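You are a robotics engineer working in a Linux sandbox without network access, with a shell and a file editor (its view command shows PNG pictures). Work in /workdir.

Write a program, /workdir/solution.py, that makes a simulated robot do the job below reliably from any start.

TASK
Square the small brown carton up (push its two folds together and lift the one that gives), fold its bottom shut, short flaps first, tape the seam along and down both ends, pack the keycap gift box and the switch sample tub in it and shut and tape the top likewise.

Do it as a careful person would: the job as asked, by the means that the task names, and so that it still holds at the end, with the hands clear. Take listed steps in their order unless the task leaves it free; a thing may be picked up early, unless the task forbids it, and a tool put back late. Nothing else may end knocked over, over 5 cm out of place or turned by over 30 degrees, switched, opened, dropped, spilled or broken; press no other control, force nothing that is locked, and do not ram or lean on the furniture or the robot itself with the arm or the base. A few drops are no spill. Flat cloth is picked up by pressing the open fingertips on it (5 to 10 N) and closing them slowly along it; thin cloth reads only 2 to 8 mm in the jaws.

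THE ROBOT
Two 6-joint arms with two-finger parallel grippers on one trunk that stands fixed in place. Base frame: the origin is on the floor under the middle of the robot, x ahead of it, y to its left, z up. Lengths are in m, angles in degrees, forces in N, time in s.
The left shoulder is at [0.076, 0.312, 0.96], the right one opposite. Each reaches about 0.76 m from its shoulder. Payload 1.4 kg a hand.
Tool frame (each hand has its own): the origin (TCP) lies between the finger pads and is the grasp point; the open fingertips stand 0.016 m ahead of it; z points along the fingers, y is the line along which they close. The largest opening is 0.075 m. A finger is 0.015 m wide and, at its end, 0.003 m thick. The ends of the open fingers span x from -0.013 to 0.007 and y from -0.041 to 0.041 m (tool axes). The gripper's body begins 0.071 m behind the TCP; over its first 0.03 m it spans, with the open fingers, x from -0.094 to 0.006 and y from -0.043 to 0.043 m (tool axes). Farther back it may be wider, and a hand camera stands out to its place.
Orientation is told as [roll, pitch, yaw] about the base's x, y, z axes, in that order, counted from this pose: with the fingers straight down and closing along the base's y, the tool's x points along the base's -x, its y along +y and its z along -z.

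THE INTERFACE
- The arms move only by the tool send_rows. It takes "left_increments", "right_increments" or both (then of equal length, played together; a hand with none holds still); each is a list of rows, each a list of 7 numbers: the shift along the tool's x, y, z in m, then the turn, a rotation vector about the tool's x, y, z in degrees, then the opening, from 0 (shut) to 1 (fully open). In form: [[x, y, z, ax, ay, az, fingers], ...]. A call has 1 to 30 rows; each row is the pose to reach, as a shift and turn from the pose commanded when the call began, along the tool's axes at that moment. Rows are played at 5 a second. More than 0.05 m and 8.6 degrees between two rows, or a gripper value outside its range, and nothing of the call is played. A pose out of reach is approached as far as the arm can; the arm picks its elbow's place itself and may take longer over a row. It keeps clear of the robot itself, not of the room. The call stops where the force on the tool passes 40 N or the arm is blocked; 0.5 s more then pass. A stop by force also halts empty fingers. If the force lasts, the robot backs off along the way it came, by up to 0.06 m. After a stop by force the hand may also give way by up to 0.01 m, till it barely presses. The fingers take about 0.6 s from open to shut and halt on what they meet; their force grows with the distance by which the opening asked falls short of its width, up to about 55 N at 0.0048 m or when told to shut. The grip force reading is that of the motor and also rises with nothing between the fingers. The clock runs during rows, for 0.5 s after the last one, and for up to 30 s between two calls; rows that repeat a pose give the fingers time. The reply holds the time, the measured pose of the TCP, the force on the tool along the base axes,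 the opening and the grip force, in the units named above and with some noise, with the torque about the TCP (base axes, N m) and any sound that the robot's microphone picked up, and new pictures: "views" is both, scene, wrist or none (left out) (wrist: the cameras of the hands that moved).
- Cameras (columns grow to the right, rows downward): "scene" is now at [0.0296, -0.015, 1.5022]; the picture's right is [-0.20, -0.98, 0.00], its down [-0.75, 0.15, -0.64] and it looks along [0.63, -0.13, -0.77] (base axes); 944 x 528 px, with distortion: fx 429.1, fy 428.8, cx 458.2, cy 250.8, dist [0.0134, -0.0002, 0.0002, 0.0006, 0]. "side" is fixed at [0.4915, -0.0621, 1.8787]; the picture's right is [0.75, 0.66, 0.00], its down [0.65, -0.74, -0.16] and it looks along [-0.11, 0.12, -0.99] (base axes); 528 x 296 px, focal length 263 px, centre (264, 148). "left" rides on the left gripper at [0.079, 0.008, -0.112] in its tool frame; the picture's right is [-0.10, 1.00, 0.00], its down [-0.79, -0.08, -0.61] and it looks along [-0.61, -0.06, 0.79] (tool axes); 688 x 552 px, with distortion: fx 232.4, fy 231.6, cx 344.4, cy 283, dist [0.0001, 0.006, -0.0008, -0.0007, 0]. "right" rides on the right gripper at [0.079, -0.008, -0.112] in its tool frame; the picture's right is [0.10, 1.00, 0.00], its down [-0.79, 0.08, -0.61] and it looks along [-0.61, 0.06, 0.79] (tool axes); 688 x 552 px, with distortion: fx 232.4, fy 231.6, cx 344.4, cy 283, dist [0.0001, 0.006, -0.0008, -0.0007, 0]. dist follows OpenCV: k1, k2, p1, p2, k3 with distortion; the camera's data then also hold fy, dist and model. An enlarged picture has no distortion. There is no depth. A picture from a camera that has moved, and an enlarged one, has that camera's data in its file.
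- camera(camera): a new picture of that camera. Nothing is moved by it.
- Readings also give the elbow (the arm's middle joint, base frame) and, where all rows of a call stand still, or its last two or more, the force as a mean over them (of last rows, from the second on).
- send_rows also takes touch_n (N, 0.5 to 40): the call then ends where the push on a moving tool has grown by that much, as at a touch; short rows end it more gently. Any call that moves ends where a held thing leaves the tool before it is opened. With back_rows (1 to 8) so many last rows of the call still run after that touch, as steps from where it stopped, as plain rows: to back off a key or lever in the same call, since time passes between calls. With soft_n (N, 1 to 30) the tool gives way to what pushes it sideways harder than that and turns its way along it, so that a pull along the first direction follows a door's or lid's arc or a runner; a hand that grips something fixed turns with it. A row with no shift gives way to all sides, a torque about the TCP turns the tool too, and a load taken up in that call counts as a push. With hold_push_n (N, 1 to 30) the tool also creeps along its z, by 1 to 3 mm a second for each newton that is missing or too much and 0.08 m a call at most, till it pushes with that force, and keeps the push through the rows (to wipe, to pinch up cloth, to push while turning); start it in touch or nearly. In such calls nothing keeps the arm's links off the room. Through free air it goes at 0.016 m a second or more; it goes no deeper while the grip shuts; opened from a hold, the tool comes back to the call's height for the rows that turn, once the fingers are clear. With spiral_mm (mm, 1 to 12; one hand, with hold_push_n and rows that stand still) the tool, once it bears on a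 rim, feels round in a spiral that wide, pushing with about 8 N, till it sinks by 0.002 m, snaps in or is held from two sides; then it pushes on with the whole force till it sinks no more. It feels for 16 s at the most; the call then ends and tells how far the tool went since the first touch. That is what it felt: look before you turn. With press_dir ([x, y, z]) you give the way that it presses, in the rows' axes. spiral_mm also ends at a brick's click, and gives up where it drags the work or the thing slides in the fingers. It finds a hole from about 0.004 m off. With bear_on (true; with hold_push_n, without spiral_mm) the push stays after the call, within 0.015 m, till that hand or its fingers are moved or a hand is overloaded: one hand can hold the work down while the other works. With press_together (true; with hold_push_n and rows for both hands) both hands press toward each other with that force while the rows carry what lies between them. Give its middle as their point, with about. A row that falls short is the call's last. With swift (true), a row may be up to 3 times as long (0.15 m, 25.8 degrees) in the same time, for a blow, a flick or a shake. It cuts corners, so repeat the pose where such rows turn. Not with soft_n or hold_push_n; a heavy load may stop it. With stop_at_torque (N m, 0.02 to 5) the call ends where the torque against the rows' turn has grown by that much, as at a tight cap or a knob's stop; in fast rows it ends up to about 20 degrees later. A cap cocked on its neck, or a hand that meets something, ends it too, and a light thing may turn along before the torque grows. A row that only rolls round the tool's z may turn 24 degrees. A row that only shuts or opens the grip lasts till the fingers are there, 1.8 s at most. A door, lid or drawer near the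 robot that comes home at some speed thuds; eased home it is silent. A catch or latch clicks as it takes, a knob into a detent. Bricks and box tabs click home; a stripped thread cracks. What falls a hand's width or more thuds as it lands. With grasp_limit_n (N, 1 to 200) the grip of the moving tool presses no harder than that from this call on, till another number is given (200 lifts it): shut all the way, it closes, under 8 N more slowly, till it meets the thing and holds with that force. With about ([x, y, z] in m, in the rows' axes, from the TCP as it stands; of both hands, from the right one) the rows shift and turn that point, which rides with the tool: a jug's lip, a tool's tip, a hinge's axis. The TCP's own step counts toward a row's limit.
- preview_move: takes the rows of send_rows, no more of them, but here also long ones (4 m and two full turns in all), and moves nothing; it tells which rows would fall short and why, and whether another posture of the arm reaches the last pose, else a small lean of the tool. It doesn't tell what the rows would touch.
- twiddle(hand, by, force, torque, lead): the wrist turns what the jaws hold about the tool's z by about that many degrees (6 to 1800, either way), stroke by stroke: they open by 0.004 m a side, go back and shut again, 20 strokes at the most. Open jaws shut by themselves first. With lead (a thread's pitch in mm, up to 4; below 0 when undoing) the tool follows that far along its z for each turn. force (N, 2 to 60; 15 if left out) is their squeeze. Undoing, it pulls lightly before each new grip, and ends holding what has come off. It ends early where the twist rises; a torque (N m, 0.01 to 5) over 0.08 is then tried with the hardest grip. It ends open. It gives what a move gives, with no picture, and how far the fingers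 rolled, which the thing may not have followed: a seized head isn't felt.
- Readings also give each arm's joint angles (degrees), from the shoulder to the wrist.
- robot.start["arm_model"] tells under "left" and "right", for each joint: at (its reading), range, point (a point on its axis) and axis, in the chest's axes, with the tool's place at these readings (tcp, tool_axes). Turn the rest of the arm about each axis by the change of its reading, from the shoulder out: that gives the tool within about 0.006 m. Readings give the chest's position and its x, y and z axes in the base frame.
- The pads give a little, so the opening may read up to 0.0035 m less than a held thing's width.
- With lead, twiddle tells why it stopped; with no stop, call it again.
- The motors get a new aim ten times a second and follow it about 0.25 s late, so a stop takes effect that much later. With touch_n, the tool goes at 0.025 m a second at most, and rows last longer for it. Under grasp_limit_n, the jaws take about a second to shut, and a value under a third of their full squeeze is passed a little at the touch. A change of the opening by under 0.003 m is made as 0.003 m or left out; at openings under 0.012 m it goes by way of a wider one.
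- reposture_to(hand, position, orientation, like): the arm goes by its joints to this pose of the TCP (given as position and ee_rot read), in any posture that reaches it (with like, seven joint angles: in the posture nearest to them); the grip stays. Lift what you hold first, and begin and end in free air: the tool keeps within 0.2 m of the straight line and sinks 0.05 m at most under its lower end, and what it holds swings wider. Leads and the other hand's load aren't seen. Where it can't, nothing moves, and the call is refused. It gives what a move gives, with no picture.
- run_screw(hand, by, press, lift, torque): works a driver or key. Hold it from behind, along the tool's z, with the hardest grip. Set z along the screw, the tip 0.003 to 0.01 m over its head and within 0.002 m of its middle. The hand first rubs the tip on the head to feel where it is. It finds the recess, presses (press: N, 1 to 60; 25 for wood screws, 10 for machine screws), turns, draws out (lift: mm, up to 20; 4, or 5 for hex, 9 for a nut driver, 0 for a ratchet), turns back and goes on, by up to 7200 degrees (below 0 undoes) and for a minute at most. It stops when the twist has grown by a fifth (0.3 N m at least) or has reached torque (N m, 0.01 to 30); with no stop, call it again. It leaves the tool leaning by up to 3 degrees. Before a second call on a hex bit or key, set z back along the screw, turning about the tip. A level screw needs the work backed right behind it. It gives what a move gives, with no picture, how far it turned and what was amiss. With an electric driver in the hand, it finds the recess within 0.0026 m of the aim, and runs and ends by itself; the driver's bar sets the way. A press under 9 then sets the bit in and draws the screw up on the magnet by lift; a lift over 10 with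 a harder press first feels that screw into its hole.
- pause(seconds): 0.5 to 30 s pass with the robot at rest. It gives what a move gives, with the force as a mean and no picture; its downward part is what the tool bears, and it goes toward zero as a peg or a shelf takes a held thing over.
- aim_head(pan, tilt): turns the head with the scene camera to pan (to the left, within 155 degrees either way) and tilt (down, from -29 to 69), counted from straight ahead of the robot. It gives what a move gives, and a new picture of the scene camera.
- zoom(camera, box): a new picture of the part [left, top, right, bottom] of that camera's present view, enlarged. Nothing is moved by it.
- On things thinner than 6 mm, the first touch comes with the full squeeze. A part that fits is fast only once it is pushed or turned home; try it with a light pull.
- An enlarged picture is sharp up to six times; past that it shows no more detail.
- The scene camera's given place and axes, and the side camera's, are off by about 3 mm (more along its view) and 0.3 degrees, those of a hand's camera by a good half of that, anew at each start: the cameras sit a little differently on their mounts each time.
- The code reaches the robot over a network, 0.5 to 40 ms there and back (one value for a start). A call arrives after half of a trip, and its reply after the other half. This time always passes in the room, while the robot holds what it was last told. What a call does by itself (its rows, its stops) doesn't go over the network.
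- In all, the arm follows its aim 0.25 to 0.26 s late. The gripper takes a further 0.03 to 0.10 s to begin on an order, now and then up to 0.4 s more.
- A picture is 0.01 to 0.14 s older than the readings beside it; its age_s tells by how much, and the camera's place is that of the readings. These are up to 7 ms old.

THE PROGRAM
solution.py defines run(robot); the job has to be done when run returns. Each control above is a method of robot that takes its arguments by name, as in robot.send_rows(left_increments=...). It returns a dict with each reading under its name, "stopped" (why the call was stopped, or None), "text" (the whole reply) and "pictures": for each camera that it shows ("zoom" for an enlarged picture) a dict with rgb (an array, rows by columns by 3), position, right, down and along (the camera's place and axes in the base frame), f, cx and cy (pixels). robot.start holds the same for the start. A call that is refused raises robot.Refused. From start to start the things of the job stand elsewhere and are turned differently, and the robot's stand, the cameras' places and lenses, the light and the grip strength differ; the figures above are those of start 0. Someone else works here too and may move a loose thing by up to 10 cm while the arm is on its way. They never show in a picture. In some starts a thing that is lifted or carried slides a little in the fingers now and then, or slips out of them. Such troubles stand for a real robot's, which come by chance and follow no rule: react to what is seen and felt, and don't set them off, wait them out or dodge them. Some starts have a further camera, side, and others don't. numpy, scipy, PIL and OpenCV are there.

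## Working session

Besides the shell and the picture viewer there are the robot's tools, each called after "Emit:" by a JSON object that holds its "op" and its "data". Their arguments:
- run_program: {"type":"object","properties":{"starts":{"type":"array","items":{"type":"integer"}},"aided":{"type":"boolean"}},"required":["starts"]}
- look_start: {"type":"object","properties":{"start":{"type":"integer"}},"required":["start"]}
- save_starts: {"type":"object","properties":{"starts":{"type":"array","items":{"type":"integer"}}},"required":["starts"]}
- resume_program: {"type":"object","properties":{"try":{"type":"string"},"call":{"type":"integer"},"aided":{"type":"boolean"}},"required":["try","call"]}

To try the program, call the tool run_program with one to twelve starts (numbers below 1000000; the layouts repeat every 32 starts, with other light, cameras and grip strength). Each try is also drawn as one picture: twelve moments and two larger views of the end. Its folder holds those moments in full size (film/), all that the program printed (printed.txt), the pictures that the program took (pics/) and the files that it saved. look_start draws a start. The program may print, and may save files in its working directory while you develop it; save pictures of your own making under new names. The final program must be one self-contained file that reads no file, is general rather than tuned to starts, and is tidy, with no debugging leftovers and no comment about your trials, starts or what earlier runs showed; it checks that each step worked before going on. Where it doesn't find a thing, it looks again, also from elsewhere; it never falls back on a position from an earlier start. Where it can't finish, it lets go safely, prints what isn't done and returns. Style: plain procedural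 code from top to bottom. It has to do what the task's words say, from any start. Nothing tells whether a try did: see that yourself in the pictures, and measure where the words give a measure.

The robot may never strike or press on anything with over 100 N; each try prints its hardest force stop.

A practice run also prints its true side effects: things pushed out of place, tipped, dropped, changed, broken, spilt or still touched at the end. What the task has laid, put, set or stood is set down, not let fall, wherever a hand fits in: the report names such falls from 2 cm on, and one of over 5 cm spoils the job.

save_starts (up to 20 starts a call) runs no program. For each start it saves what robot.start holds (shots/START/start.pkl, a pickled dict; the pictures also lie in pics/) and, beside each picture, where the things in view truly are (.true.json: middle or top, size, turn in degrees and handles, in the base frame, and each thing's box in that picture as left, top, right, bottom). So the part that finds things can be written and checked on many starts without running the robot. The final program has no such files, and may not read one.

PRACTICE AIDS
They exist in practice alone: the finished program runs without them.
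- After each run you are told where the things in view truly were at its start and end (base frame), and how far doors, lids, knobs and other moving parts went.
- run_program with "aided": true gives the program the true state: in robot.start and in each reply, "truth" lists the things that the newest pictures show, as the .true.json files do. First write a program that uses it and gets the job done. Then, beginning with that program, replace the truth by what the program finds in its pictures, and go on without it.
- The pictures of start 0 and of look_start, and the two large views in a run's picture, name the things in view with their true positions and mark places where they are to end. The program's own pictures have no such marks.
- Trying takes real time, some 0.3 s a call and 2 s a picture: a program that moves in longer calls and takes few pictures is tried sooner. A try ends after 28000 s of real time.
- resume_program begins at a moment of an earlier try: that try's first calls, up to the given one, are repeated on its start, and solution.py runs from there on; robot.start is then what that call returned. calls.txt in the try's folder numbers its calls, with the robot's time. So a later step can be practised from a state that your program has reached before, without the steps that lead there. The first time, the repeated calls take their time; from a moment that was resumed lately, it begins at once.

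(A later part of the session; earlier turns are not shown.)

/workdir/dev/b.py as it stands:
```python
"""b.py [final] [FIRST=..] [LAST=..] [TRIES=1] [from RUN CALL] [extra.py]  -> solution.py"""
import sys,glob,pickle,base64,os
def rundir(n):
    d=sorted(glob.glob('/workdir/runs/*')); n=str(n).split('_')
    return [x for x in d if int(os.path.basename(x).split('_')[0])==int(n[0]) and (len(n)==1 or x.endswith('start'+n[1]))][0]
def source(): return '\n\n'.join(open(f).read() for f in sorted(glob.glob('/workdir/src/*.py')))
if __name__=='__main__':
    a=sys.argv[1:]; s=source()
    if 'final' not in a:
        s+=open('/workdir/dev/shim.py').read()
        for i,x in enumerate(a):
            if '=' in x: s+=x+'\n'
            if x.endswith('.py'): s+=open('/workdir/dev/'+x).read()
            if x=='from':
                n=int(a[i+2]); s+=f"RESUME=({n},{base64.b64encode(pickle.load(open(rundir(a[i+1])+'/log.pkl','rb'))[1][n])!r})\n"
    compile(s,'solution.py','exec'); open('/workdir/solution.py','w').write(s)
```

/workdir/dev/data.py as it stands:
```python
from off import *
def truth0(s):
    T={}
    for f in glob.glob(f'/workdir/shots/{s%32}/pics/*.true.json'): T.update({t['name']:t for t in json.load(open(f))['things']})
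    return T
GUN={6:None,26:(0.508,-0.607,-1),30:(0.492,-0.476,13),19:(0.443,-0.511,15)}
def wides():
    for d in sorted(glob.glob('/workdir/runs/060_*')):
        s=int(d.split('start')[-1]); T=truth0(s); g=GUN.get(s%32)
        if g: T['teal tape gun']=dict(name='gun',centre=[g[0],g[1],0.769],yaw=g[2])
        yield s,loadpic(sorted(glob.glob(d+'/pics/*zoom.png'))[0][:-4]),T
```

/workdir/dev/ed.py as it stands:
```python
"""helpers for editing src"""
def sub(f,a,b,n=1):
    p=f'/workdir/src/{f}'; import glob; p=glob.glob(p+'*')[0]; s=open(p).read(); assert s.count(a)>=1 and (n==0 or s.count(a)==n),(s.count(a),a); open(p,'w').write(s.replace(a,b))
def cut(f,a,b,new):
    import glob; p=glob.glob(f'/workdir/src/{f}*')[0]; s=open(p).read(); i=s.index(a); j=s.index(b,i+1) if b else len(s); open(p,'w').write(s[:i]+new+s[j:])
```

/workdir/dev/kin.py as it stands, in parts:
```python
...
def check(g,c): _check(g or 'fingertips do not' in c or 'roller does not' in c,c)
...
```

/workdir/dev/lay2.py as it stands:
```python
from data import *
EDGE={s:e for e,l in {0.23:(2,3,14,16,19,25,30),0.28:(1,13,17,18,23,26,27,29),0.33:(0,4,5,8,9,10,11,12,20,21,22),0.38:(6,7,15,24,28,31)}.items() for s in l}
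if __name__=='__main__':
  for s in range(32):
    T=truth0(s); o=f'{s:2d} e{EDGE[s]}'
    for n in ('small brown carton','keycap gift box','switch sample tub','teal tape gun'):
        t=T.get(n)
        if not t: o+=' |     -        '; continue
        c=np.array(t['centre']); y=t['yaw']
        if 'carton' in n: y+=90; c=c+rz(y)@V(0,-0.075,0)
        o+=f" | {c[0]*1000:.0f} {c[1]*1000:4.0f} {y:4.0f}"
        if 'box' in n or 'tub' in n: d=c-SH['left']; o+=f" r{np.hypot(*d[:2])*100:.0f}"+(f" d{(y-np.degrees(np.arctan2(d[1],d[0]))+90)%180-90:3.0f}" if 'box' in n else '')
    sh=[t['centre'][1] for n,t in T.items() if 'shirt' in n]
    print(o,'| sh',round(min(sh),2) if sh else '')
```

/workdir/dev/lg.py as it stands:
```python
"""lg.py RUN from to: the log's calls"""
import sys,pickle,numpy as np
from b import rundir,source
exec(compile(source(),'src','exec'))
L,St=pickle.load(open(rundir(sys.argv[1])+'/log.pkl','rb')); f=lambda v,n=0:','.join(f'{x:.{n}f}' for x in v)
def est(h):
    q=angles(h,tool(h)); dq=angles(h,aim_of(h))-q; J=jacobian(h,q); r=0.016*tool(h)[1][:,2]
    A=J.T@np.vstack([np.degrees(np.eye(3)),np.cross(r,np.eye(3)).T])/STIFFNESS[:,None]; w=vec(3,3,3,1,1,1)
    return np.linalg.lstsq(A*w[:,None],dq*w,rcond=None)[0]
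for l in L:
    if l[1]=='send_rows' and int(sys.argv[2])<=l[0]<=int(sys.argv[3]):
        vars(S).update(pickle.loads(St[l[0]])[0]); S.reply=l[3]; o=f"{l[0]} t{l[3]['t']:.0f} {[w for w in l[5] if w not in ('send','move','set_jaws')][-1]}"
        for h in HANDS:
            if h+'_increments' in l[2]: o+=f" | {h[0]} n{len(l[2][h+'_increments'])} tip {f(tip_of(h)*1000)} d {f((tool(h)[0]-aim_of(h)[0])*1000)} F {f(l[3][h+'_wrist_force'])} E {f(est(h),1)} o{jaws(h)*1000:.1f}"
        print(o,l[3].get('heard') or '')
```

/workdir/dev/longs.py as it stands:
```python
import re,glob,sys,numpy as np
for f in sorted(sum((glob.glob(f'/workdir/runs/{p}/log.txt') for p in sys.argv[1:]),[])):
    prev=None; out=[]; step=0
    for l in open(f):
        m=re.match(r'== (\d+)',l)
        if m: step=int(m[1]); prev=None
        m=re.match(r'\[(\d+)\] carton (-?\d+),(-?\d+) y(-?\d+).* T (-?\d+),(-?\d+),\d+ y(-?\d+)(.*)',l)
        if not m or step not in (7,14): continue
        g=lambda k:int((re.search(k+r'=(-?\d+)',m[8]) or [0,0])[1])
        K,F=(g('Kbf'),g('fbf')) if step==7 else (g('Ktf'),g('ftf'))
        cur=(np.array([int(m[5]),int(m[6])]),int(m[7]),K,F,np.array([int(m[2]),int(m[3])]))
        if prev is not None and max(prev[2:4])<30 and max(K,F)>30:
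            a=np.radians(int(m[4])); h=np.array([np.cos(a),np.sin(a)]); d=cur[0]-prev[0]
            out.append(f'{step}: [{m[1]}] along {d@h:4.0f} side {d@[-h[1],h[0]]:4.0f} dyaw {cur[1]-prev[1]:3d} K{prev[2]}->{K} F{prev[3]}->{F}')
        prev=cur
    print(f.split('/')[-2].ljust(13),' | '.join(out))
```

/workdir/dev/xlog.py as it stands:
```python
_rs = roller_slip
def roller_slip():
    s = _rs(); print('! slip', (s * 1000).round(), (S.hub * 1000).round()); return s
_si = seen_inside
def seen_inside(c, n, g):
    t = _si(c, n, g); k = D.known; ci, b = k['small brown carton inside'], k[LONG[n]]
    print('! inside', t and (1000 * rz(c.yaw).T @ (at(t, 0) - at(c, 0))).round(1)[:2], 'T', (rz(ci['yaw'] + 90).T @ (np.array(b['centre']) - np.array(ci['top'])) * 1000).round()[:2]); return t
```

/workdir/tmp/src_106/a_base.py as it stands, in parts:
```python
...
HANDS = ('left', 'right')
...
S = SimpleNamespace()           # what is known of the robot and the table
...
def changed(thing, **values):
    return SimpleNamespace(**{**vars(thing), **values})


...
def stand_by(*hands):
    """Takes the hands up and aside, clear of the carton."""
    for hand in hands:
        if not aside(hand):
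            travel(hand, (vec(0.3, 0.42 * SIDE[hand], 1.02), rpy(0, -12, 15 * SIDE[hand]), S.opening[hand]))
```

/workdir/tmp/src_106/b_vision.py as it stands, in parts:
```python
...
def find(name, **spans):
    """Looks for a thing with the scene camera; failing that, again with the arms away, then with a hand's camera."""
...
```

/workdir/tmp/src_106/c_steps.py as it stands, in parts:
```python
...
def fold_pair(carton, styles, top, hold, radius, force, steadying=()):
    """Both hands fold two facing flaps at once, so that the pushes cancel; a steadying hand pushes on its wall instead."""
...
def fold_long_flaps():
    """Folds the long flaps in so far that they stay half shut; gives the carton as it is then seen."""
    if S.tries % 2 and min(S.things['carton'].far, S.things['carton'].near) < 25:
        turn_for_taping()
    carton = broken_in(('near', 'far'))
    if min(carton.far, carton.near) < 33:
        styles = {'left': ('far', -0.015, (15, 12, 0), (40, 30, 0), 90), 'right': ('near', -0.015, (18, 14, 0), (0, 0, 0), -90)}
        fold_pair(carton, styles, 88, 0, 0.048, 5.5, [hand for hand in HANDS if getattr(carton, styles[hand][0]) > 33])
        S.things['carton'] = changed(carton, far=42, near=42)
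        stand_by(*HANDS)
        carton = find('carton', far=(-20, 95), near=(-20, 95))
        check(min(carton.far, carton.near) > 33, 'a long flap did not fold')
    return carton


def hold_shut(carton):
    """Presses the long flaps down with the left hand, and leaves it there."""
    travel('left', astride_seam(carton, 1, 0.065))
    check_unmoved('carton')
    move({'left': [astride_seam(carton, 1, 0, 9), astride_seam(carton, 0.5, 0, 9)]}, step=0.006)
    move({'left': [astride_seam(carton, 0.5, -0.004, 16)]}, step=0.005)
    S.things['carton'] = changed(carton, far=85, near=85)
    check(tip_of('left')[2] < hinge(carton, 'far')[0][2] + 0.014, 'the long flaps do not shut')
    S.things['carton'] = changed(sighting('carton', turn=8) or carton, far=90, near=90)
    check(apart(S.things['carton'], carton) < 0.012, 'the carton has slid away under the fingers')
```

```bash
cd /workdir/dev; cat > e_.py <<'EOF'
from ed import *
cut('c', "    if min(carton.far, carton.near) < 33:\n        styles", "def hold_shut", '''    styles = {'left': ('far', -0.015, (15, 12, 0), (40, 30, 0), 90), 'right': ('near', -0.015, (18, 14, 0), (0, 0, 0), -90)}
    # The empty carton is too light to have both folded at once.
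    for flaps in [('near', 'far')] if carton.sealed else [('near',), ('far',)]:
        flaps = [flap for flap in flaps if getattr(carton, flap) < 33]
        if flaps:
            fold_pair(carton, styles, 88, 0, 0.048, 5.5, [hand for hand in HANDS if styles[hand][0] not in flaps])
            S.things['carton'] = changed(carton, **dict.fromkeys(flaps, 42))
            stand_by(*HANDS)
            carton = find('carton', far=(-20, 95), near=(-20, 95))
            check(min(getattr(carton, flap) for flap in flaps) > 33, 'a long flap did not fold')
    return carton


''')
EOF
python3 e_.py; grep -n "sealed" ../src/*.py | head -30; time LAST=7 python3 kin.py 0 2 6 13 2>&1 | tail -20
```

```text
../src/b_vision.py:15:    return at(carton, TABLE + (0.053 if carton.sealed else 0.1265)), rz(carton.yaw)
../src/b_vision.py:36:        for up, angle in ((UP, getattr(carton, flap)), (-UP, 90 * carton.sealed)):
../src/c_steps.py:12:    flat = dict(shear=2, lying=True, sealed=False, far=0, left=0, near=0, right=0)
../src/c_steps.py:381:    lift = (0.002 if carton.sealed else 0.012) * UP
../src/c_steps.py:495:    carton = find('carton', left=(-20, 110), right=(-20, 110)) if S.things['carton'].sealed else broken_in(HANDS, shear=(74, 104))
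../src/c_steps.py:525:    for flaps in [('near', 'far')] if carton.sealed else [('near',), ('far',)]:
../src/d_tape.py:336:    S.things['carton'] = lying = changed(goal, x=x, y=y, lying=True, sealed=True, shear=90, **dict.fromkeys(FLAPS, 0))
../src/e_run.py:57:        if S.things['carton'].sealed and not S.things['carton'].lying and over_carton('left'):
0 0.33 t429 gif 0.395,0.265 tub 0.547,0.265
2 0.23 t404 2:gunr@crack_open=-5 gif 0.340,0.265 tub 0.477,0.259
6 0.38 t425 gif 0.445,0.265 tub 0.562,0.265
13 0.28 t430 gif 0.345,0.265 tub 0.467,0.265
real	0m23.369s
user	0m23.545s
sys	0m0.026s
```

```bash
cd /workdir/dev; python3 b.py QUIET=1 LAST=7 xlog.py
```

```text
(no output)
```

Emit:
{"op": "run_program", "data": {"starts": [125,126,129,79,98,102,104,112], "aided": true}}

```text
start 125: the program ran to its end; ended at 638 s after 307 calls; force stops 0; side effects: none; picture: runs/107_start125/film.png
truly, at the start (base frame, m): small brown carton middle [0.438, -0.132, 0.742], turned -93.0 degrees; keycap gift box middle [0.434, 0.082, 0.758], turned 84.0 degrees; small brown carton inside top [0.394, -0.13, 0.818], turned -93.0 degrees; switch sample tub middle [0.636, 0.043, 0.761], turned -69.0 degrees; small brown carton left bottom flap middle [0.355, -0.093, 0.748], turned to 0.0 degrees (shut 90.0, open 0.0); small brown carton left wall middle [0.44, -0.097, 0.748], turned to 2.0 degrees (shut 90.0, open 0.0); small brown carton front bottom flap middle [0.35, -0.128, 0.742], turned to 0.0 degrees (shut 90.0, open 0.0); small brown carton right bottom flap middle [0.345, -0.313, 0.744], turned to -0.0 degrees (shut 90.0, open 0.0); small brown carton left top flap middle [0.525, -0.101, 0.748], turned to 0.0 degrees (shut 90.0,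 open 0.0); small brown carton back bottom flap middle [0.343, -0.278, 0.751], turned to 0.0 degrees (shut 90.0, open 0.0); teal tape gun middle [0.472, -0.571, 0.769], turned 4.0 degrees; small brown carton right wall middle [0.43, -0.317, 0.744], turned to 2.0 degrees (shut 90.0, open 0.0); small brown carton front top flap middle [0.527, -0.136, 0.742], turned to 0.0 degrees (shut 90.0, open 0.0); small brown carton back wall middle [0.432, -0.282, 0.751], turned to 178.0 degrees (shut 90.0, open 0.0); small brown carton back top flap middle [0.52, -0.286, 0.751], turned to 0.0 degrees (shut 90.0, open 0.0); folded green t-shirt middle [0.436, 0.464, 0.77], turned -89.0 degrees
truly, at the end (base frame, m): small brown carton middle [0.383, -0.19, 0.866], turned -43.0 degrees; keycap gift box middle [0.348, 0.265, 0.758], turned 180.0 degrees; small brown carton inside top [0.435, -0.133, 0.911], turned -43.0 degrees; switch sample tub middle [0.462, 0.26, 0.761], turned -40.0 degrees; folded green t-shirt middle [0.436, 0.464, 0.77], turned -89.0 degrees; small brown carton front bottom flap middle [0.409, -0.161, 0.917], turned to 90.3 degrees (shut 90.0, open 0.0); folded green t-shirt middle [0.433, 0.455, 0.75], turned -91.0 degrees; small brown carton right bottom flap middle [0.493, -0.184, 0.913], turned to 90.9 degrees (shut 90.0, open 0.0); teal tape gun middle [0.448, -0.547, 0.769], turned 34.0 degrees; small brown carton right wall middle [0.52, -0.211, 0.866], turned to 87.4 degrees (shut 90.0, open 0.0); small brown carton front top flap middle [0.383, -0.189, 0.778], turned to 1.1 degrees (shut 90.0, open 0.0); small brown carton left bottom flap middle [0.382, -0.086, 0.911], turned to 93.7 degrees (shut 90.0, open 0.0); small brown carton back bottom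 flap middle [0.466, -0.109, 0.917], turned to 90.3 degrees (shut 90.0, open 0.0); small brown carton right top flap middle [0.52, -0.211, 0.782], turned to -0.0 degrees (shut 90.0, open 0.0); small brown carton left wall middle [0.355, -0.059, 0.866], turned to 87.4 degrees (shut 90.0, open 0.0); small brown carton back wall middle [0.492, -0.081, 0.866], turned to 92.6 degrees (shut 90.0, open 0.0)
truly, parts that move: small brown carton left bottom flap turns from 90 (shut) to 0 (open) degrees: 0 at the start, -0.4 to 155.2 on the way, 93.7 at the end; small brown carton left wall turns from 90 (shut) to 0 (open) degrees: 2 at the start, 2 to 135 on the way, 87.4 at the end; small brown carton front bottom flap turns from 90 (shut) to 0 (open) degrees: 0 at the start, -2.2 to 90.4 on the way, 90.3 at the end; small brown carton right bottom flap turns from 90 (shut) to 0 (open) degrees: -0 at the start, -0.5 to 150.5 on the way, 90.9 at the end; small brown carton left top flap turns from 90 (shut) to 0 (open) degrees: 0 at the start, 0 to 0 on the way, 0 at the end; small brown carton back bottom flap turns from 90 (shut) to 0 (open) degrees: 0 at the start, -11.8 to 90.3 on the way, 90.3 at the end; small brown carton right wall turns from 90 (shut) to 0 (open) degrees: 2 at the start, 2 to 91.3 on the way, 87.4 at the end; small brown carton front top flap turns from 90 (shut) to 0 (open) degrees: 0 at the start, 0 to 4.5 on the way, 1.1 at the end
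(7:267) ! slip [2. 0. 0.] [ 1. -0. -2.]
(7:282) ! slip [ 2.  0. -1.] [ 1. -0. -2.]
(8:307) == END [307] t637

start 126: the program ran to its end; ended at 598 s after 295 calls; force stops 0; side effects: none; picture: runs/107_start126/film.png
truly, at the start (base frame, m): small brown carton middle [0.353, -0.05, 0.742], turned -72.0 degrees; keycap gift box middle [0.328, 0.211, 0.758], turned 102.0 degrees; small brown carton inside top [0.311, -0.064, 0.818], turned -72.0 degrees; switch sample tub middle [0.52, 0.062, 0.761], turned 52.0 degrees; small brown carton front bottom flap middle [0.269, -0.078, 0.742], turned to 0.0 degrees (shut 90.0, open 0.0); small brown carton left bottom flap middle [0.261, -0.043, 0.748], turned to 0.0 degrees (shut 90.0, open 0.0); small brown carton left wall middle [0.342, -0.017, 0.748], turned to 2.0 degrees (shut 90.0, open 0.0); small brown carton back wall middle [0.4, -0.193, 0.751], turned to 178.0 degrees (shut 90.0, open 0.0); small brown carton back bottom flap middle [0.316, -0.22, 0.751], turned to 0.0 degrees (shut 90.0, open 0.0); small brown carton front top flap middle [0.437, -0.022, 0.742], turned to 0.0 degrees (shut 90.0, open 0.0); small brown carton left top flap middle [0.423, 0.01, 0.748], turned to 0.0 degrees (shut 90.0, open 0.0); small brown carton back top flap middle [0.484, -0.165, 0.751], turned to 0.0 degrees (shut 90.0, open 0.0); macro pad leaflet middle [0.671, -0.15, 0.873], turned 90.0 degrees; teal tape gun middle [0.492, -0.476, 0.769], turned 13.0 degrees
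truly, at the end (base frame, m): small brown carton middle [0.36, -0.202, 0.866], turned -49.0 degrees; keycap gift box middle [0.348, 0.269, 0.758], turned 180.0 degrees; small brown carton inside top [0.418, -0.152, 0.911], turned -49.0 degrees; switch sample tub middle [0.476, 0.268, 0.761], turned -173.0 degrees; small brown carton front bottom flap middle [0.388, -0.177, 0.917], turned to 90.3 degrees (shut 90.0, open 0.0); teal tape gun middle [0.398, -0.48, 0.769], turned 28.0 degrees; small brown carton right bottom flap middle [0.469, -0.209, 0.912], turned to 91.2 degrees (shut 90.0, open 0.0); folded green t-shirt middle [0.386, 0.565, 0.77], turned -89.0 degrees; small brown carton right wall middle [0.493, -0.239, 0.866], turned to 87.4 degrees (shut 90.0, open 0.0); folded green t-shirt middle [0.383, 0.555, 0.75], turned -91.0 degrees; small brown carton front top flap middle [0.36, -0.201, 0.778], turned to 1.3 degrees (shut 90.0, open 0.0); small brown carton back bottom flap middle [0.451, -0.131, 0.917], turned to 90.3 degrees (shut 90.0, open 0.0); small brown carton left bottom flap middle [0.37, -0.099, 0.913], turned to 91.1 degrees (shut 90.0, open 0.0); small brown carton right top flap middle [0.493, -0.239, 0.782], turned to -0.0 degrees (shut 90.0, open 0.0); small brown carton left wall middle [0.347, -0.07, 0.866], turned to 87.4 degrees (shut 90.0, open 0.0); small brown carton back wall middle [0.48, -0.106, 0.866], turned to 92.6 degrees (shut 90.0, open 0.0)
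truly, parts that move: small brown carton front bottom flap turns from 90 (shut) to 0 (open) degrees: 0 at the start, -2.8 to 90.3 on the way, 90.3 at the end; small brown carton left bottom flap turns from 90 (shut) to 0 (open) degrees: 0 at the start, 0 to 150.9 on the way, 91.1 at the end; small brown carton left wall turns from 90 (shut) to 0 (open) degrees: 2 at the start, 2 to 135 on the way, 87.4 at the end; small brown carton back wall turns from 90 (shut) to 0 (open) degrees: 178 at the start, 45 to 178 on the way, 92.6 at the end; small brown carton back bottom flap turns from 90 (shut) to 0 (open) degrees: 0 at the start, -13.6 to 90.4 on the way, 90.3 at the end; small brown carton front top flap turns from 90 (shut) to 0 (open) degrees: 0 at the start, -2.2 to 4.5 on the way, 1.3 at the end; small brown carton left top flap turns from 90 (shut) to 0 (open) degrees: 0 at the start, 0 to 0 on the way, 0 at the end; small brown carton back top flap turns from 90 (shut) to 0 (open) degrees: 0 at the start, -2 to 4 on the way, 0.5 at the end
(7:255) ! slip [-1.  0. -5.] [-2.  0. -6.]
(7:270) ! slip [-1.  0. -5.] [-2.  0. -6.]
(8:295) == END [295] t597

start 129: the program ran to its end; ended at 605 s after 304 calls; force stops 0; side effects: none; picture: runs/107_start129/film.png
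truly, at the start (base frame, m): small brown carton middle [0.412, -0.117, 0.742], turned -70.0 degrees; keycap gift box middle [0.54, 0.085, 0.758], turned 14.0 degrees; small brown carton inside top [0.37, -0.132, 0.818], turned -70.0 degrees; switch sample tub middle [0.39, 0.071, 0.761], turned -151.0 degrees; small brown carton front bottom flap middle [0.329, -0.146, 0.742], turned to 0.0 degrees (shut 90.0, open 0.0); small brown carton left bottom flap middle [0.32, -0.112, 0.748], turned to 0.0 degrees (shut 90.0, open 0.0); small brown carton back bottom flap middle [0.379, -0.288, 0.751], turned to 0.0 degrees (shut 90.0, open 0.0); small brown carton left wall middle [0.4, -0.084, 0.748], turned to 2.0 degrees (shut 90.0, open 0.0); small brown carton back wall middle [0.463, -0.258, 0.751], turned to 178.0 degrees (shut 90.0, open 0.0); small brown carton front top flap middle [0.496, -0.087, 0.742], turned to 0.0 degrees (shut 90.0, open 0.0); small brown carton left top flap middle [0.48, -0.055, 0.748], turned to 0.0 degrees (shut 90.0, open 0.0); small brown carton back top flap middle [0.546, -0.228, 0.751], turned to 0.0 degrees (shut 90.0, open 0.0); folded green t-shirt middle [0.436, 0.514, 0.77], turned -89.0 degrees; folded green t-shirt middle [0.433, 0.505, 0.75], turned -91.0 degrees; macro pad leaflet middle [0.721, -0.2, 0.873], turned 90.0 degrees; teal tape gun middle [0.534, -0.526, 0.769], turned 7.0 degrees
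truly, at the end (base frame, m): small brown carton middle [0.384, -0.197, 0.866], turned -41.0 degrees; keycap gift box middle [0.344, 0.262, 0.758], turned 0.0 degrees; small brown carton inside top [0.435, -0.14, 0.911], turned -41.0 degrees; switch sample tub middle [0.472, 0.258, 0.761], turned -151.0 degrees; small brown carton front bottom flap middle [0.409, -0.169, 0.917], turned to 90.3 degrees (shut 90.0, open 0.0); folded green t-shirt middle [0.436, 0.514, 0.77], turned -89.0 degrees; folded green t-shirt middle [0.433, 0.505, 0.75], turned -91.0 degrees; teal tape gun middle [0.458, -0.53, 0.769], turned 29.0 degrees; small brown carton right bottom flap middle [0.494, -0.19, 0.912], turned to 92.1 degrees (shut 90.0, open 0.0); small brown carton right wall middle [0.521, -0.216, 0.866], turned to 87.4 degrees (shut 90.0, open 0.0); small brown carton front top flap middle [0.385, -0.197, 0.778], turned to 1.3 degrees (shut 90.0, open 0.0); small brown carton left bottom flap middle [0.381, -0.094, 0.912], turned to 92.6 degrees (shut 90.0, open 0.0); small brown carton back bottom flap middle [0.465, -0.115, 0.917], turned to 90.4 degrees (shut 90.0, open 0.0); small brown carton right top flap middle [0.521, -0.216, 0.782], turned to -0.0 degrees (shut 90.0, open 0.0); small brown carton left wall middle [0.354, -0.068, 0.866], turned to 87.4 degrees (shut 90.0, open 0.0); small brown carton back wall middle [0.491, -0.087, 0.866], turned to 92.6 degrees (shut 90.0, open 0.0)
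truly, parts that move: small brown carton front bottom flap turns from 90 (shut) to 0 (open) degrees: 0 at the start, -2.2 to 90.4 on the way, 90.3 at the end; small brown carton left bottom flap turns from 90 (shut) to 0 (open) degrees: 0 at the start, -0.6 to 153.3 on the way, 92.6 at the end; small brown carton back bottom flap turns from 90 (shut) to 0 (open) degrees: 0 at the start, -12.3 to 90.4 on the way, 90.4 at the end; small brown carton left wall turns from 90 (shut) to 0 (open) degrees: 2 at the start, 2 to 135 on the way, 87.4 at the end; small brown carton back wall turns from 90 (shut) to 0 (open) degrees: 178 at the start, 45 to 178 on the way, 92.6 at the end; small brown carton front top flap turns from 90 (shut) to 0 (open) degrees: 0 at the start, -0.5 to 3.3 on the way, 1.3 at the end; small brown carton left top flap turns from 90 (shut) to 0 (open) degrees: 0 at the start, 0 to 0 on the way, 0 at the end; small brown carton back top flap turns from 90 (shut) to 0 (open) degrees: 0 at the start, -1.6 to 2.3 on the way, 1.2 at the end
(7:264) ! slip [ 3.  0. -1.] [-1. -1. -4.]
(7:279) ! slip [ 3.  0. -1.] [-1. -1. -4.]
(8:304) == END [304] t604

start 79: the program ran to its end; ended at 624 s after 314 calls; force stops 0; side effects: none; picture: runs/107_start79/film.png
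truly, at the start (base frame, m): small brown carton middle [0.528, -0.202, 0.742], turned -98.0 degrees; keycap gift box middle [0.555, 0.028, 0.758], turned 103.0 degrees; small brown carton inside top [0.484, -0.196, 0.818], turned -98.0 degrees; switch sample tub middle [0.497, 0.143, 0.761], turned -79.0 degrees; small brown carton front bottom flap middle [0.44, -0.19, 0.742], turned to 0.0 degrees (shut 90.0, open 0.0); small brown carton left bottom flap middle [0.449, -0.156, 0.748], turned to 0.0 degrees (shut 90.0, open 0.0); small brown carton back bottom flap middle [0.42, -0.338, 0.751], turned to 0.0 degrees (shut 90.0, open 0.0); small brown carton left wall middle [0.533, -0.167, 0.748], turned to 2.0 degrees (shut 90.0, open 0.0); small brown carton back wall middle [0.508, -0.35, 0.751], turned to 178.0 degrees (shut 90.0, open 0.0); small brown carton left top flap middle [0.617, -0.179, 0.748], turned to 0.0 degrees (shut 90.0, open 0.0); small brown carton front top flap middle [0.616, -0.214, 0.742], turned to 0.0 degrees (shut 90.0, open 0.0); small brown carton back top flap middle [0.596, -0.363, 0.751], turned to 0.0 degrees (shut 90.0, open 0.0); folded green t-shirt middle [0.536, 0.414, 0.77], turned -89.0 degrees; folded green t-shirt middle [0.533, 0.405, 0.75], turned -91.0 degrees
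truly, at the end (base frame, m): small brown carton middle [0.432, -0.181, 0.866], turned -35.0 degrees; keycap gift box middle [0.437, 0.256, 0.758], turned 180.0 degrees; small brown carton inside top [0.476, -0.117, 0.911], turned -35.0 degrees; switch sample tub middle [0.566, 0.255, 0.761], turned -19.0 degrees; small brown carton front bottom flap middle [0.454, -0.149, 0.917], turned to 90.3 degrees (shut 90.0, open 0.0); teal tape gun middle [0.485, -0.539, 0.769], turned 28.0 degrees; folded green t-shirt middle [0.536, 0.414, 0.77], turned -89.0 degrees; folded green t-shirt middle [0.533, 0.405, 0.75], turned -91.0 degrees; small brown carton front top flap middle [0.432, -0.18, 0.778], turned to 0.2 degrees (shut 90.0, open 0.0); small brown carton right bottom flap middle [0.54, -0.16, 0.912], turned to 91.9 degrees (shut 90.0, open 0.0); small brown carton left bottom flap middle [0.417, -0.079, 0.913], turned to 90.9 degrees (shut 90.0, open 0.0); small brown carton right wall middle [0.571, -0.183, 0.866], turned to 87.4 degrees (shut 90.0, open 0.0); small brown carton back bottom flap middle [0.503, -0.089, 0.917], turned to 90.3 degrees (shut 90.0, open 0.0); small brown carton left wall middle [0.387, -0.055, 0.866], turned to 87.4 degrees (shut 90.0, open 0.0); small brown carton right top flap middle [0.57, -0.183, 0.782], turned to -0.0 degrees (shut 90.0, open 0.0)
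truly, parts that move: small brown carton front bottom flap turns from 90 (shut) to 0 (open) degrees: 0 at the start, -2.1 to 90.4 on the way, 90.3 at the end; small brown carton left bottom flap turns from 90 (shut) to 0 (open) degrees: 0 at the start, -0.3 to 150.7 on the way, 90.9 at the end; small brown carton back bottom flap turns from 90 (shut) to 0 (open) degrees: 0 at the start, -8.8 to 90.4 on the way, 90.3 at the end; small brown carton left wall turns from 90 (shut) to 0 (open) degrees: 2 at the start, 2 to 135 on the way, 87.4 at the end; small brown carton back wall turns from 90 (shut) to 0 (open) degrees: 178 at the start, 45 to 178 on the way, 92.6 at the end; small brown carton left top flap turns from 90 (shut) to 0 (open) degrees: 0 at the start, 0 to 0 on the way, 0 at the end; small brown carton front top flap turns from 90 (shut) to 0 (open) degrees: 0 at the start, -0.3 to 5.2 on the way, 0.2 at the end; small brown carton back top flap turns from 90 (shut) to 0 (open) degrees: 0 at the start, -4.5 to 1.8 on the way, 0.3 at the end
(1:65) While making room: a move was stopped (stopped in row 4 (left hand): the held thing left the tool; the commanded pose is now the measured one).
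(3:146) While standing the carton bottom up: the left hand cannot reach.
(7:274) ! slip [-1.  0. -6.] [-1.  0. -3.]
(7:289) ! slip [ 5.  0. -5.] [-1.  0. -3.]
(8:314) == END [314] t623

start 98: the program ran to its end; ended at 592 s after 303 calls; force stops 0; side effects: none; picture: runs/107_start98/film.png
truly, at the start (base frame, m): small brown carton middle [0.405, -0.025, 0.742], turned -90.0 degrees; keycap gift box middle [0.365, 0.177, 0.758], turned -178.0 degrees; small brown carton inside top [0.36, -0.025, 0.818], turned -90.0 degrees; switch sample tub middle [0.477, 0.259, 0.761], turned 26.0 degrees; folded green t-shirt middle [0.386, 0.564, 0.77], turned -89.0 degrees; teal tape gun middle [0.444, -0.441, 0.769], turned 10.0 degrees; folded green t-shirt middle [0.383, 0.555, 0.75], turned -91.0 degrees; small brown carton right bottom flap middle [0.32, -0.21, 0.744], turned to -0.0 degrees (shut 90.0, open 0.0); small brown carton back bottom flap middle [0.316, -0.175, 0.751], turned to 0.0 degrees (shut 90.0, open 0.0); small brown carton right wall middle [0.405, -0.21, 0.744], turned to 2.0 degrees (shut 90.0, open 0.0); small brown carton back wall middle [0.405, -0.175, 0.751], turned to 178.0 degrees (shut 90.0, open 0.0); small brown carton back top flap middle [0.494, -0.175, 0.751], turned to 0.0 degrees (shut 90.0, open 0.0)
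truly, at the end (base frame, m): small brown carton middle [0.357, -0.215, 0.866], turned -49.0 degrees; keycap gift box middle [0.343, 0.258, 0.758], turned 180.0 degrees; small brown carton inside top [0.415, -0.165, 0.911], turned -49.0 degrees; switch sample tub middle [0.477, 0.259, 0.761], turned 26.0 degrees; small brown carton front bottom flap middle [0.386, -0.191, 0.917], turned to 90.3 degrees (shut 90.0, open 0.0); teal tape gun middle [0.405, -0.453, 0.769], turned 38.0 degrees; small brown carton right bottom flap middle [0.466, -0.223, 0.913], turned to 90.8 degrees (shut 90.0, open 0.0); small brown carton right wall middle [0.49, -0.253, 0.866], turned to 87.4 degrees (shut 90.0, open 0.0); folded green t-shirt middle [0.386, 0.564, 0.77], turned -89.0 degrees; folded green t-shirt middle [0.383, 0.555, 0.75], turned -91.0 degrees; small brown carton front top flap middle [0.357, -0.215, 0.778], turned to 0.6 degrees (shut 90.0, open 0.0); small brown carton back bottom flap middle [0.449, -0.145, 0.917], turned to 90.3 degrees (shut 90.0, open 0.0); small brown carton left bottom flap middle [0.368, -0.113, 0.912], turned to 92.3 degrees (shut 90.0, open 0.0); small brown carton right top flap middle [0.49, -0.253, 0.782], turned to 0.0 degrees (shut 90.0, open 0.0); small brown carton left wall middle [0.345, -0.083, 0.866], turned to 87.4 degrees (shut 90.0, open 0.0); small brown carton back wall middle [0.478, -0.121, 0.866], turned to 92.6 degrees (shut 90.0, open 0.0)
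truly, parts that move: small brown carton right bottom flap turns from 90 (shut) to 0 (open) degrees: -0 at the start, -0 to 150.5 on the way, 90.8 at the end; small brown carton back bottom flap turns from 90 (shut) to 0 (open) degrees: 0 at the start, -13.7 to 90.4 on the way, 90.3 at the end; small brown carton right wall turns from 90 (shut) to 0 (open) degrees: 2 at the start, 2 to 91.2 on the way, 87.4 at the end; small brown carton back wall turns from 90 (shut) to 0 (open) degrees: 178 at the start, 45 to 178 on the way, 92.6 at the end; small brown carton back top flap turns from 90 (shut) to 0 (open) degrees: 0 at the start, -3.7 to 2.6 on the way, 0.3 at the end; small brown carton left wall turns from 90 (shut) to 0 (open) degrees: 2 at the start, 2 to 135 on the way, 87.4 at the end; small brown carton left bottom flap turns from 90 (shut) to 0 (open) degrees: 0 at the start, -0.4 to 152.9 on the way, 92.3 at the end; small brown carton front bottom flap turns from 90 (shut) to 0 (open) degrees: 0 at the start, -5.9 to 90.4 on the way, 90.3 at the end
(1:50) While making room: a move was stopped (stopped in row 4 (left hand): the held thing left the tool; the commanded pose is now the measured one).
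(7:262) ! slip [-0.  0. -3.] [-2. -0. -5.]
(7:277) ! slip [-1.  0. -2.] [-2. -0. -5.]
(8:303) == END [303] t592

start 102: the program ran to its end; ended at 627 s after 302 calls; force stops 0; side effects: none; picture: runs/107_start102/film.png
truly, at the start (base frame, m): small brown carton middle [0.492, -0.089, 0.742], turned -73.0 degrees; keycap gift box middle [0.525, 0.163, 0.758], turned -159.0 degrees; small brown carton inside top [0.45, -0.102, 0.818], turned -73.0 degrees; switch sample tub middle [0.67, 0.019, 0.761], turned 27.0 degrees; small brown carton front bottom flap middle [0.407, -0.115, 0.742], turned to 0.0 degrees (shut 90.0, open 0.0); small brown carton left bottom flap middle [0.401, -0.08, 0.748], turned to 0.0 degrees (shut 90.0, open 0.0); small brown carton back bottom flap middle [0.451, -0.259, 0.751], turned to 0.0 degrees (shut 90.0, open 0.0); small brown carton left wall middle [0.482, -0.056, 0.748], turned to 2.0 degrees (shut 90.0, open 0.0); small brown carton back wall middle [0.536, -0.233, 0.751], turned to 178.0 degrees (shut 90.0, open 0.0); folded green t-shirt middle [0.536, 0.414, 0.77], turned -89.0 degrees; folded green t-shirt middle [0.533, 0.405, 0.75], turned -91.0 degrees; small brown carton left top flap middle [0.564, -0.031, 0.748], turned to 0.0 degrees (shut 90.0, open 0.0); small brown carton front top flap middle [0.578, -0.064, 0.742], turned to 0.0 degrees (shut 90.0, open 0.0); small brown carton back top flap middle [0.621, -0.207, 0.751], turned to 0.0 degrees (shut 90.0, open 0.0); green t-shirt middle [0.604, 0.75, 0.742], its own corners (two of the hem, then the upper outer ends) [[0.422, 0.615, 0.742], [0.422, 0.884, 0.745], [0.692, 0.959, 0.743], [0.692, 0.541, 0.743]], the middle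 of its top edge [0.765, 0.75, 0.742], 100% lying open
truly, at the end (base frame, m): small brown carton middle [0.441, -0.173, 0.866], turned -34.0 degrees; keycap gift box middle [0.445, 0.265, 0.758], turned -179.0 degrees; small brown carton inside top [0.484, -0.109, 0.911], turned -34.0 degrees; switch sample tub middle [0.56, 0.266, 0.761], turned 87.0 degrees; small brown carton front bottom flap middle [0.463, -0.141, 0.917], turned to 90.3 degrees (shut 90.0, open 0.0); teal tape gun middle [0.48, -0.543, 0.769], turned 29.0 degrees; folded green t-shirt middle [0.536, 0.414, 0.77], turned -89.0 degrees; folded green t-shirt middle [0.533, 0.405, 0.75], turned -91.0 degrees; small brown carton front top flap middle [0.442, -0.172, 0.778], turned to 1.3 degrees (shut 90.0, open 0.0); small brown carton right bottom flap middle [0.549, -0.151, 0.912], turned to 92.5 degrees (shut 90.0, open 0.0); small brown carton left bottom flap middle [0.425, -0.071, 0.913], turned to 91.1 degrees (shut 90.0, open 0.0); small brown carton right wall middle [0.58, -0.174, 0.866], turned to 87.4 degrees (shut 90.0, open 0.0); small brown carton back bottom flap middle [0.511, -0.081, 0.917], turned to 90.4 degrees (shut 90.0, open 0.0); small brown carton left wall middle [0.394, -0.049, 0.866], turned to 87.4 degrees (shut 90.0, open 0.0); small brown carton right top flap middle [0.579, -0.174, 0.782], turned to -0.0 degrees (shut 90.0, open 0.0)
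truly, parts that move: small brown carton front bottom flap turns from 90 (shut) to 0 (open) degrees: 0 at the start, -3.6 to 90.4 on the way, 90.3 at the end; small brown carton left bottom flap turns from 90 (shut) to 0 (open) degrees: 0 at the start, -0.6 to 151.1 on the way, 91.1 at the end; small brown carton back bottom flap turns from 90 (shut) to 0 (open) degrees: 0 at the start, -9.1 to 90.4 on the way, 90.4 at the end; small brown carton left wall turns from 90 (shut) to 0 (open) degrees: 2 at the start, 2 to 135 on the way, 87.4 at the end; small brown carton back wall turns from 90 (shut) to 0 (open) degrees: 178 at the start, 45 to 178 on the way, 92.6 at the end; small brown carton left top flap turns from 90 (shut) to 0 (open) degrees: 0 at the start, 0 to 0 on the way, 0 at the end; small brown carton front top flap turns from 90 (shut) to 0 (open) degrees: 0 at the start, -0.5 to 5.5 on the way, 1.3 at the end; small brown carton back top flap turns from 90 (shut) to 0 (open) degrees: 0 at the start, -3.4 to 2.8 on the way, 0.5 at the end
(7:261) ! slip [-1.  0. -3.] [-3.  0. -5.]
(7:276) ! slip [-2.  0. -3.] [-3.  0. -5.]
(8:302) == END [302] t627

start 104: the program ran to its end; ended at 597 s after 306 calls; force stops 0; side effects: none; picture: runs/107_start104/film.png
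truly, at the start (base frame, m): small brown carton middle [0.505, -0.125, 0.742], turned -90.0 degrees; keycap gift box middle [0.595, 0.153, 0.758], turned 46.0 degrees; small brown carton inside top [0.46, -0.125, 0.818], turned -90.0 degrees; switch sample tub middle [0.469, 0.149, 0.761], turned -117.0 degrees; folded green t-shirt middle [0.486, 0.464, 0.77], turned -89.0 degrees; folded green t-shirt middle [0.483, 0.455, 0.75], turned -91.0 degrees; small brown carton right bottom flap middle [0.42, -0.31, 0.744], turned to -0.0 degrees (shut 90.0, open 0.0); small brown carton back bottom flap middle [0.416, -0.275, 0.751], turned to 0.0 degrees (shut 90.0, open 0.0); teal tape gun middle [0.544, -0.541, 0.769], turned 10.0 degrees; small brown carton back wall middle [0.505, -0.275, 0.751], turned to 178.0 degrees (shut 90.0, open 0.0)
truly, at the end (base frame, m): small brown carton middle [0.401, -0.17, 0.866], turned -35.0 degrees; keycap gift box middle [0.397, 0.264, 0.758], turned 0.0 degrees; small brown carton inside top [0.445, -0.107, 0.911], turned -35.0 degrees; switch sample tub middle [0.521, 0.267, 0.761], turned -117.0 degrees; folded green t-shirt middle [0.486, 0.464, 0.77], turned -89.0 degrees; small brown carton front bottom flap middle [0.423, -0.139, 0.917], turned to 90.3 degrees (shut 90.0, open 0.0); folded green t-shirt middle [0.483, 0.455, 0.75], turned -91.0 degrees; teal tape gun middle [0.479, -0.538, 0.769], turned 28.0 degrees; small brown carton right bottom flap middle [0.509, -0.151, 0.912], turned to 92.2 degrees (shut 90.0, open 0.0); small brown carton front top flap middle [0.401, -0.169, 0.778], turned to 1.2 degrees (shut 90.0, open 0.0); small brown carton right wall middle [0.539, -0.174, 0.866], turned to 87.5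 degrees (shut 90.0, open 0.0); small brown carton left bottom flap middle [0.387, -0.068, 0.912], turned to 92.6 degrees (shut 90.0, open 0.0); small brown carton back bottom flap middle [0.473, -0.079, 0.917], turned to 90.4 degrees (shut 90.0, open 0.0); small brown carton left wall middle [0.357, -0.044, 0.866], turned to 87.5 degrees (shut 90.0, open 0.0); small brown carton right top flap middle [0.539, -0.174, 0.782], turned to -0.0 degrees (shut 90.0, open 0.0); small brown carton back wall middle [0.495, -0.048, 0.866], turned to 92.5 degrees (shut 90.0, open 0.0)
truly, parts that move: small brown carton right bottom flap turns from 90 (shut) to 0 (open) degrees: -0 at the start, -0 to 152.6 on the way, 92.2 at the end; small brown carton back bottom flap turns from 90 (shut) to 0 (open) degrees: 0 at the start, -9.4 to 90.4 on the way, 90.4 at the end; small brown carton back wall turns from 90 (shut) to 0 (open) degrees: 178 at the start, 45 to 178 on the way, 92.5 at the end; small brown carton left bottom flap turns from 90 (shut) to 0 (open) degrees: 0 at the start, 0 to 153.4 on the way, 92.6 at the end; small brown carton front bottom flap turns from 90 (shut) to 0 (open) degrees: 0 at the start, -4 to 90.4 on the way, 90.3 at the end; small brown carton left wall turns from 90 (shut) to 0 (open) degrees: 2 at the start, 2 to 135 on the way, 87.5 at the end; small brown carton left top flap turns from 90 (shut) to 0 (open) degrees: 0 at the start, 0 to 0 on the way, 0 at the end; small brown carton front top flap turns from 90 (shut) to 0 (open) degrees: 0 at the start, -1 to 5.3 on the way, 1.2 at the end
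(7:265) ! slip [3. 0. 2.] [ 2. -0. -0.]
(7:280) ! slip [3. 0. 1.] [ 2. -0. -0.]
(8:306) == END [306] t596

start 112: the program ran to its end; ended at 597 s after 298 calls; force stops 0; side effects: none; picture: runs/107_start112/film.png
truly, at the start (base frame, m): small brown carton middle [0.381, -0.238, 0.742], turned -84.0 degrees; keycap gift box middle [0.4, -0.067, 0.758], turned 170.0 degrees; small brown carton inside top [0.337, -0.242, 0.818], turned -84.0 degrees; switch sample tub middle [0.543, -0.009, 0.761], turned -24.0 degrees; folded green t-shirt middle [0.386, 0.415, 0.77], turned -89.0 degrees; folded green t-shirt middle [0.383, 0.405, 0.75], turned -91.0 degrees; small brown carton front bottom flap middle [0.293, -0.246, 0.742], turned to 0.0 degrees (shut 90.0, open 0.0); small brown carton left bottom flap middle [0.293, -0.211, 0.748], turned to 0.0 degrees (shut 90.0, open 0.0); small brown carton back bottom flap middle [0.307, -0.395, 0.751], turned to 0.0 degrees (shut 90.0, open 0.0); small brown carton left wall middle [0.378, -0.203, 0.748], turned to 2.0 degrees (shut 90.0, open 0.0); small brown carton back wall middle [0.396, -0.387, 0.751], turned to 178.0 degrees (shut 90.0, open 0.0); small brown carton left top flap middle [0.462, -0.194, 0.748], turned to 0.0 degrees (shut 90.0, open 0.0); small brown carton front top flap middle [0.47, -0.229, 0.742], turned to 0.0 degrees (shut 90.0, open 0.0); small brown carton back top flap middle [0.484, -0.378, 0.751], turned to 0.0 degrees (shut 90.0, open 0.0); mould leaflet middle [0.671, 0.26, 0.873], turned 90.0 degrees
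truly, at the end (base frame, m): small brown carton middle [0.367, -0.209, 0.866], turned -46.0 degrees; keycap gift box middle [0.338, 0.269, 0.758], turned 179.0 degrees; small brown carton inside top [0.423, -0.155, 0.911], turned -46.0 degrees; switch sample tub middle [0.46, 0.268, 0.761], turned -24.0 degrees; folded green t-shirt middle [0.386, 0.415, 0.77], turned -89.0 degrees; small brown carton front bottom flap middle [0.395, -0.182, 0.917], turned to 90.3 degrees (shut 90.0, open 0.0); folded green t-shirt middle [0.383, 0.405, 0.75], turned -91.0 degrees; small brown carton right bottom flap middle [0.477, -0.21, 0.912], turned to 92.5 degrees (shut 90.0, open 0.0); teal tape gun middle [0.403, -0.542, 0.769], turned 29.0 degrees; small brown carton right wall middle [0.503, -0.238, 0.866], turned to 87.4 degrees (shut 90.0, open 0.0); small brown carton front top flap middle [0.368, -0.208, 0.778], turned to 0.9 degrees (shut 90.0, open 0.0); small brown carton left bottom flap middle [0.373, -0.106, 0.912], turned to 91.8 degrees (shut 90.0, open 0.0); small brown carton back bottom flap middle [0.455, -0.133, 0.917], turned to 90.4 degrees (shut 90.0, open 0.0); small brown carton right top flap middle [0.502, -0.238, 0.782], turned to -0.0 degrees (shut 90.0, open 0.0); small brown carton left wall middle [0.348, -0.077, 0.866], turned to 87.4 degrees (shut 90.0, open 0.0); small brown carton back wall middle [0.483, -0.107, 0.866], turned to 92.6 degrees (shut 90.0, open 0.0)
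truly, parts that move: small brown carton front bottom flap turns from 90 (shut) to 0 (open) degrees: 0 at the start, -3.8 to 90.4 on the way, 90.3 at the end; small brown carton left bottom flap turns from 90 (shut) to 0 (open) degrees: 0 at the start, -2.7 to 152 on the way, 91.8 at the end; small brown carton back bottom flap turns from 90 (shut) to 0 (open) degrees: 0 at the start, -11.3 to 90.4 on the way, 90.4 at the end; small brown carton left wall turns from 90 (shut) to 0 (open) degrees: 2 at the start, 2 to 135 on the way, 87.4 at the end; small brown carton back wall turns from 90 (shut) to 0 (open) degrees: 178 at the start, 45 to 178 on the way, 92.6 at the end; small brown carton left top flap turns from 90 (shut) to 0 (open) degrees: 0 at the start, 0 to 0 on the way, 0 at the end; small brown carton front top flap turns from 90 (shut) to 0 (open) degrees: 0 at the start, -0.2 to 4.1 on the way, 0.9 at the end; small brown carton back top flap turns from 90 (shut) to 0 (open) degrees: 0 at the start, -2 to 2.9 on the way, 0.6 at the end
(7:257) ! slip [-0.  0. -4.] [ 0.  1. -5.]
(7:272) ! slip [-0.  0. -3.] [ 0.  1. -5.]
(8:298) == END [298] t597
```

```bash
cd /workdir/dev; sed -i 's/if prev is not None and max(prev\[2:4\])<30 and max(K,F)>30:/if prev is not None and ((prev[2]<30 and K>30) or (prev[3]<30 and F>30)):/' longs.py; python3 longs.py '107*'; python3 lg.py 107_79 125 160 | cut -c1-220
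```

```text
107_start102  7: [230] along   -1 side   -1 dyaw   2 K17->17 F16->40 | 7: [244] along   -6 side   -4 dyaw   2 K17->44 F40->40
107_start104  7: [233] along   -2 side   -0 dyaw   2 K17->17 F17->42 | 7: [248] along   -5 side   -2 dyaw   1 K17->44 F42->42
107_start112  7: [225] along    2 side   -1 dyaw   2 K17->17 F16->42 | 7: [240] along   -2 side   -2 dyaw   3 K17->43 F42->42
107_start125  7: [235] along   -1 side   -1 dyaw   1 K17->17 F16->42 | 7: [250] along   -7 side   -1 dyaw   1 K17->45 F42->42
107_start126  7: [224] along    3 side    1 dyaw   3 K17->18 F16->40 | 7: [238] along   -6 side    0 dyaw   2 K18->44 F40->40
107_start129  7: [233] along    1 side   -1 dyaw   2 K17->17 F17->41 | 7: [247] along   -7 side   -2 dyaw   0 K17->43 F41->41
107_start79   7: [243] along   -1 side   -1 dyaw   2 K17->17 F17->40 | 7: [257] along   -7 side   -3 dyaw   0 K17->44 F40->40
107_start98   7: [231] along    0 side    0 dyaw   2 K18->18 F16->40 | 7: [245] along   -6 side   -0 dyaw   1 K18->42 F40->40
125 t245 travel | r n8 tip 304,-420,1005 d 1,1,0 F 2,-0,1 E 0.0,-0.2,-0.9 o75.0 
132 t257 travel | l n28 tip 350,-33,936 d -1,-1,3 F 0,1,-2 E 4.4,-3.0,-1.2 o75.0 
134 t259 stand_up | l n5 tip 400,-87,904 d -0,1,1 F -2,2,2 E 3.3,-2.7,-0.9 o75.0 
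135 t264 stand_up | l n5 tip 400,-88,901 d -0,0,-3 F -1,-2,2 E -0.6,0.6,0.5 o15.6 
136 t266 shut_on | l n1 tip 400,-89,907 d 0,-0,3 F 1,-2,-1 E 0.2,0.0,-0.4 o3.0 
137 t271 stand_up | l n22 tip 536,62,981 d -0,2,-1 F 6,-1,0 E 0.0,-0.8,-0.0 o3.0 
138 t272 lower | l n1 tip 536,62,975 d -0,2,-2 F 2,-0,1 E -0.1,-0.6,0.4 o3.0 
139 t272 lower | l n1 tip 535,62,969 d -1,2,-2 F 3,-0,-1 E -0.1,-0.5,0.5 o3.0 
140 t273 lower | l n1 tip 535,62,965 d -1,2,-2 F 3,-0,0 E -0.0,-0.6,0.5 o3.0 
141 t274 lower | l n1 tip 535,62,960 d -1,2,-1 F 5,-2,0 E 0.1,-0.8,0.0 o3.0 
142 t274 lower | l n1 tip 537,61,958 d 1,1,1 F 5,-1,1 E 0.1,-1.1,-0.8 o3.0 
143 t275 lower | l n1 tip 539,61,955 d 3,1,3 F 5,-2,3 E 0.1,-1.1,-1.2 o3.0 
144 t276 lower | l n1 tip 539,61,951 d 3,1,4 F 2,-0,5 E 0.4,-1.6,-2.0 o3.0 
145 t277 lower | l n1 tip 540,59,950 d 4,-1,8 F -2,1,6 E 0.8,-1.8,-3.6 o3.0 
146 t277 lower | l n1 tip 538,59,952 d 2,-1,3 F -4,1,-1 E 0.1,-0.3,-1.2 o3.0 
148 t280 set_down | l n1 tip 538,59,952 d 2,-1,3 F -2,0,-1 E 0.1,-0.3,-1.2 o3.0 
149 t282 release | l n1 tip 536,60,950 d -0,0,1 F 1,-1,-0 E 0.1,-0.4,-0.5 o61.6 
150 t283 back_away | l n3 tip 528,81,974 d 0,-0,1 F 4,-1,1 E -0.1,-0.2,-0.2 o61.6 
151 t284 back_away | l n3 tip 521,103,998 d 1,-0,0 F 4,-2,0 E -0.1,-0.2,0.1 o61.6 
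152 t285 back_away | l n3 tip 512,125,1021 d 0,0,-1 F -1,-0,-2 E -0.2,0.1,0.6 o61.6 
153 t288 travel | l n15 tip 304,419,1005 d 0,-1,1 F 2,1,1 E -0.0,0.3,-1.1 o61.6 
157 t300 travel | r n25 tip 398,127,999 d -1,0,-1 F -2,-5,-2 E -0.0,-0.2,0.3 o45.0 
159 t302 break_crease | r n5 tip 440,139,940 d -0,-0,1 F -3,-4,-1 E 0.6,0.4,-0.9 o11.0 
160 t304 shut_on | r n1 tip 440,139,939 d -0,-0,0 F 1,0,-0 E 0.3,0.2,-0.2 o2.9 
```

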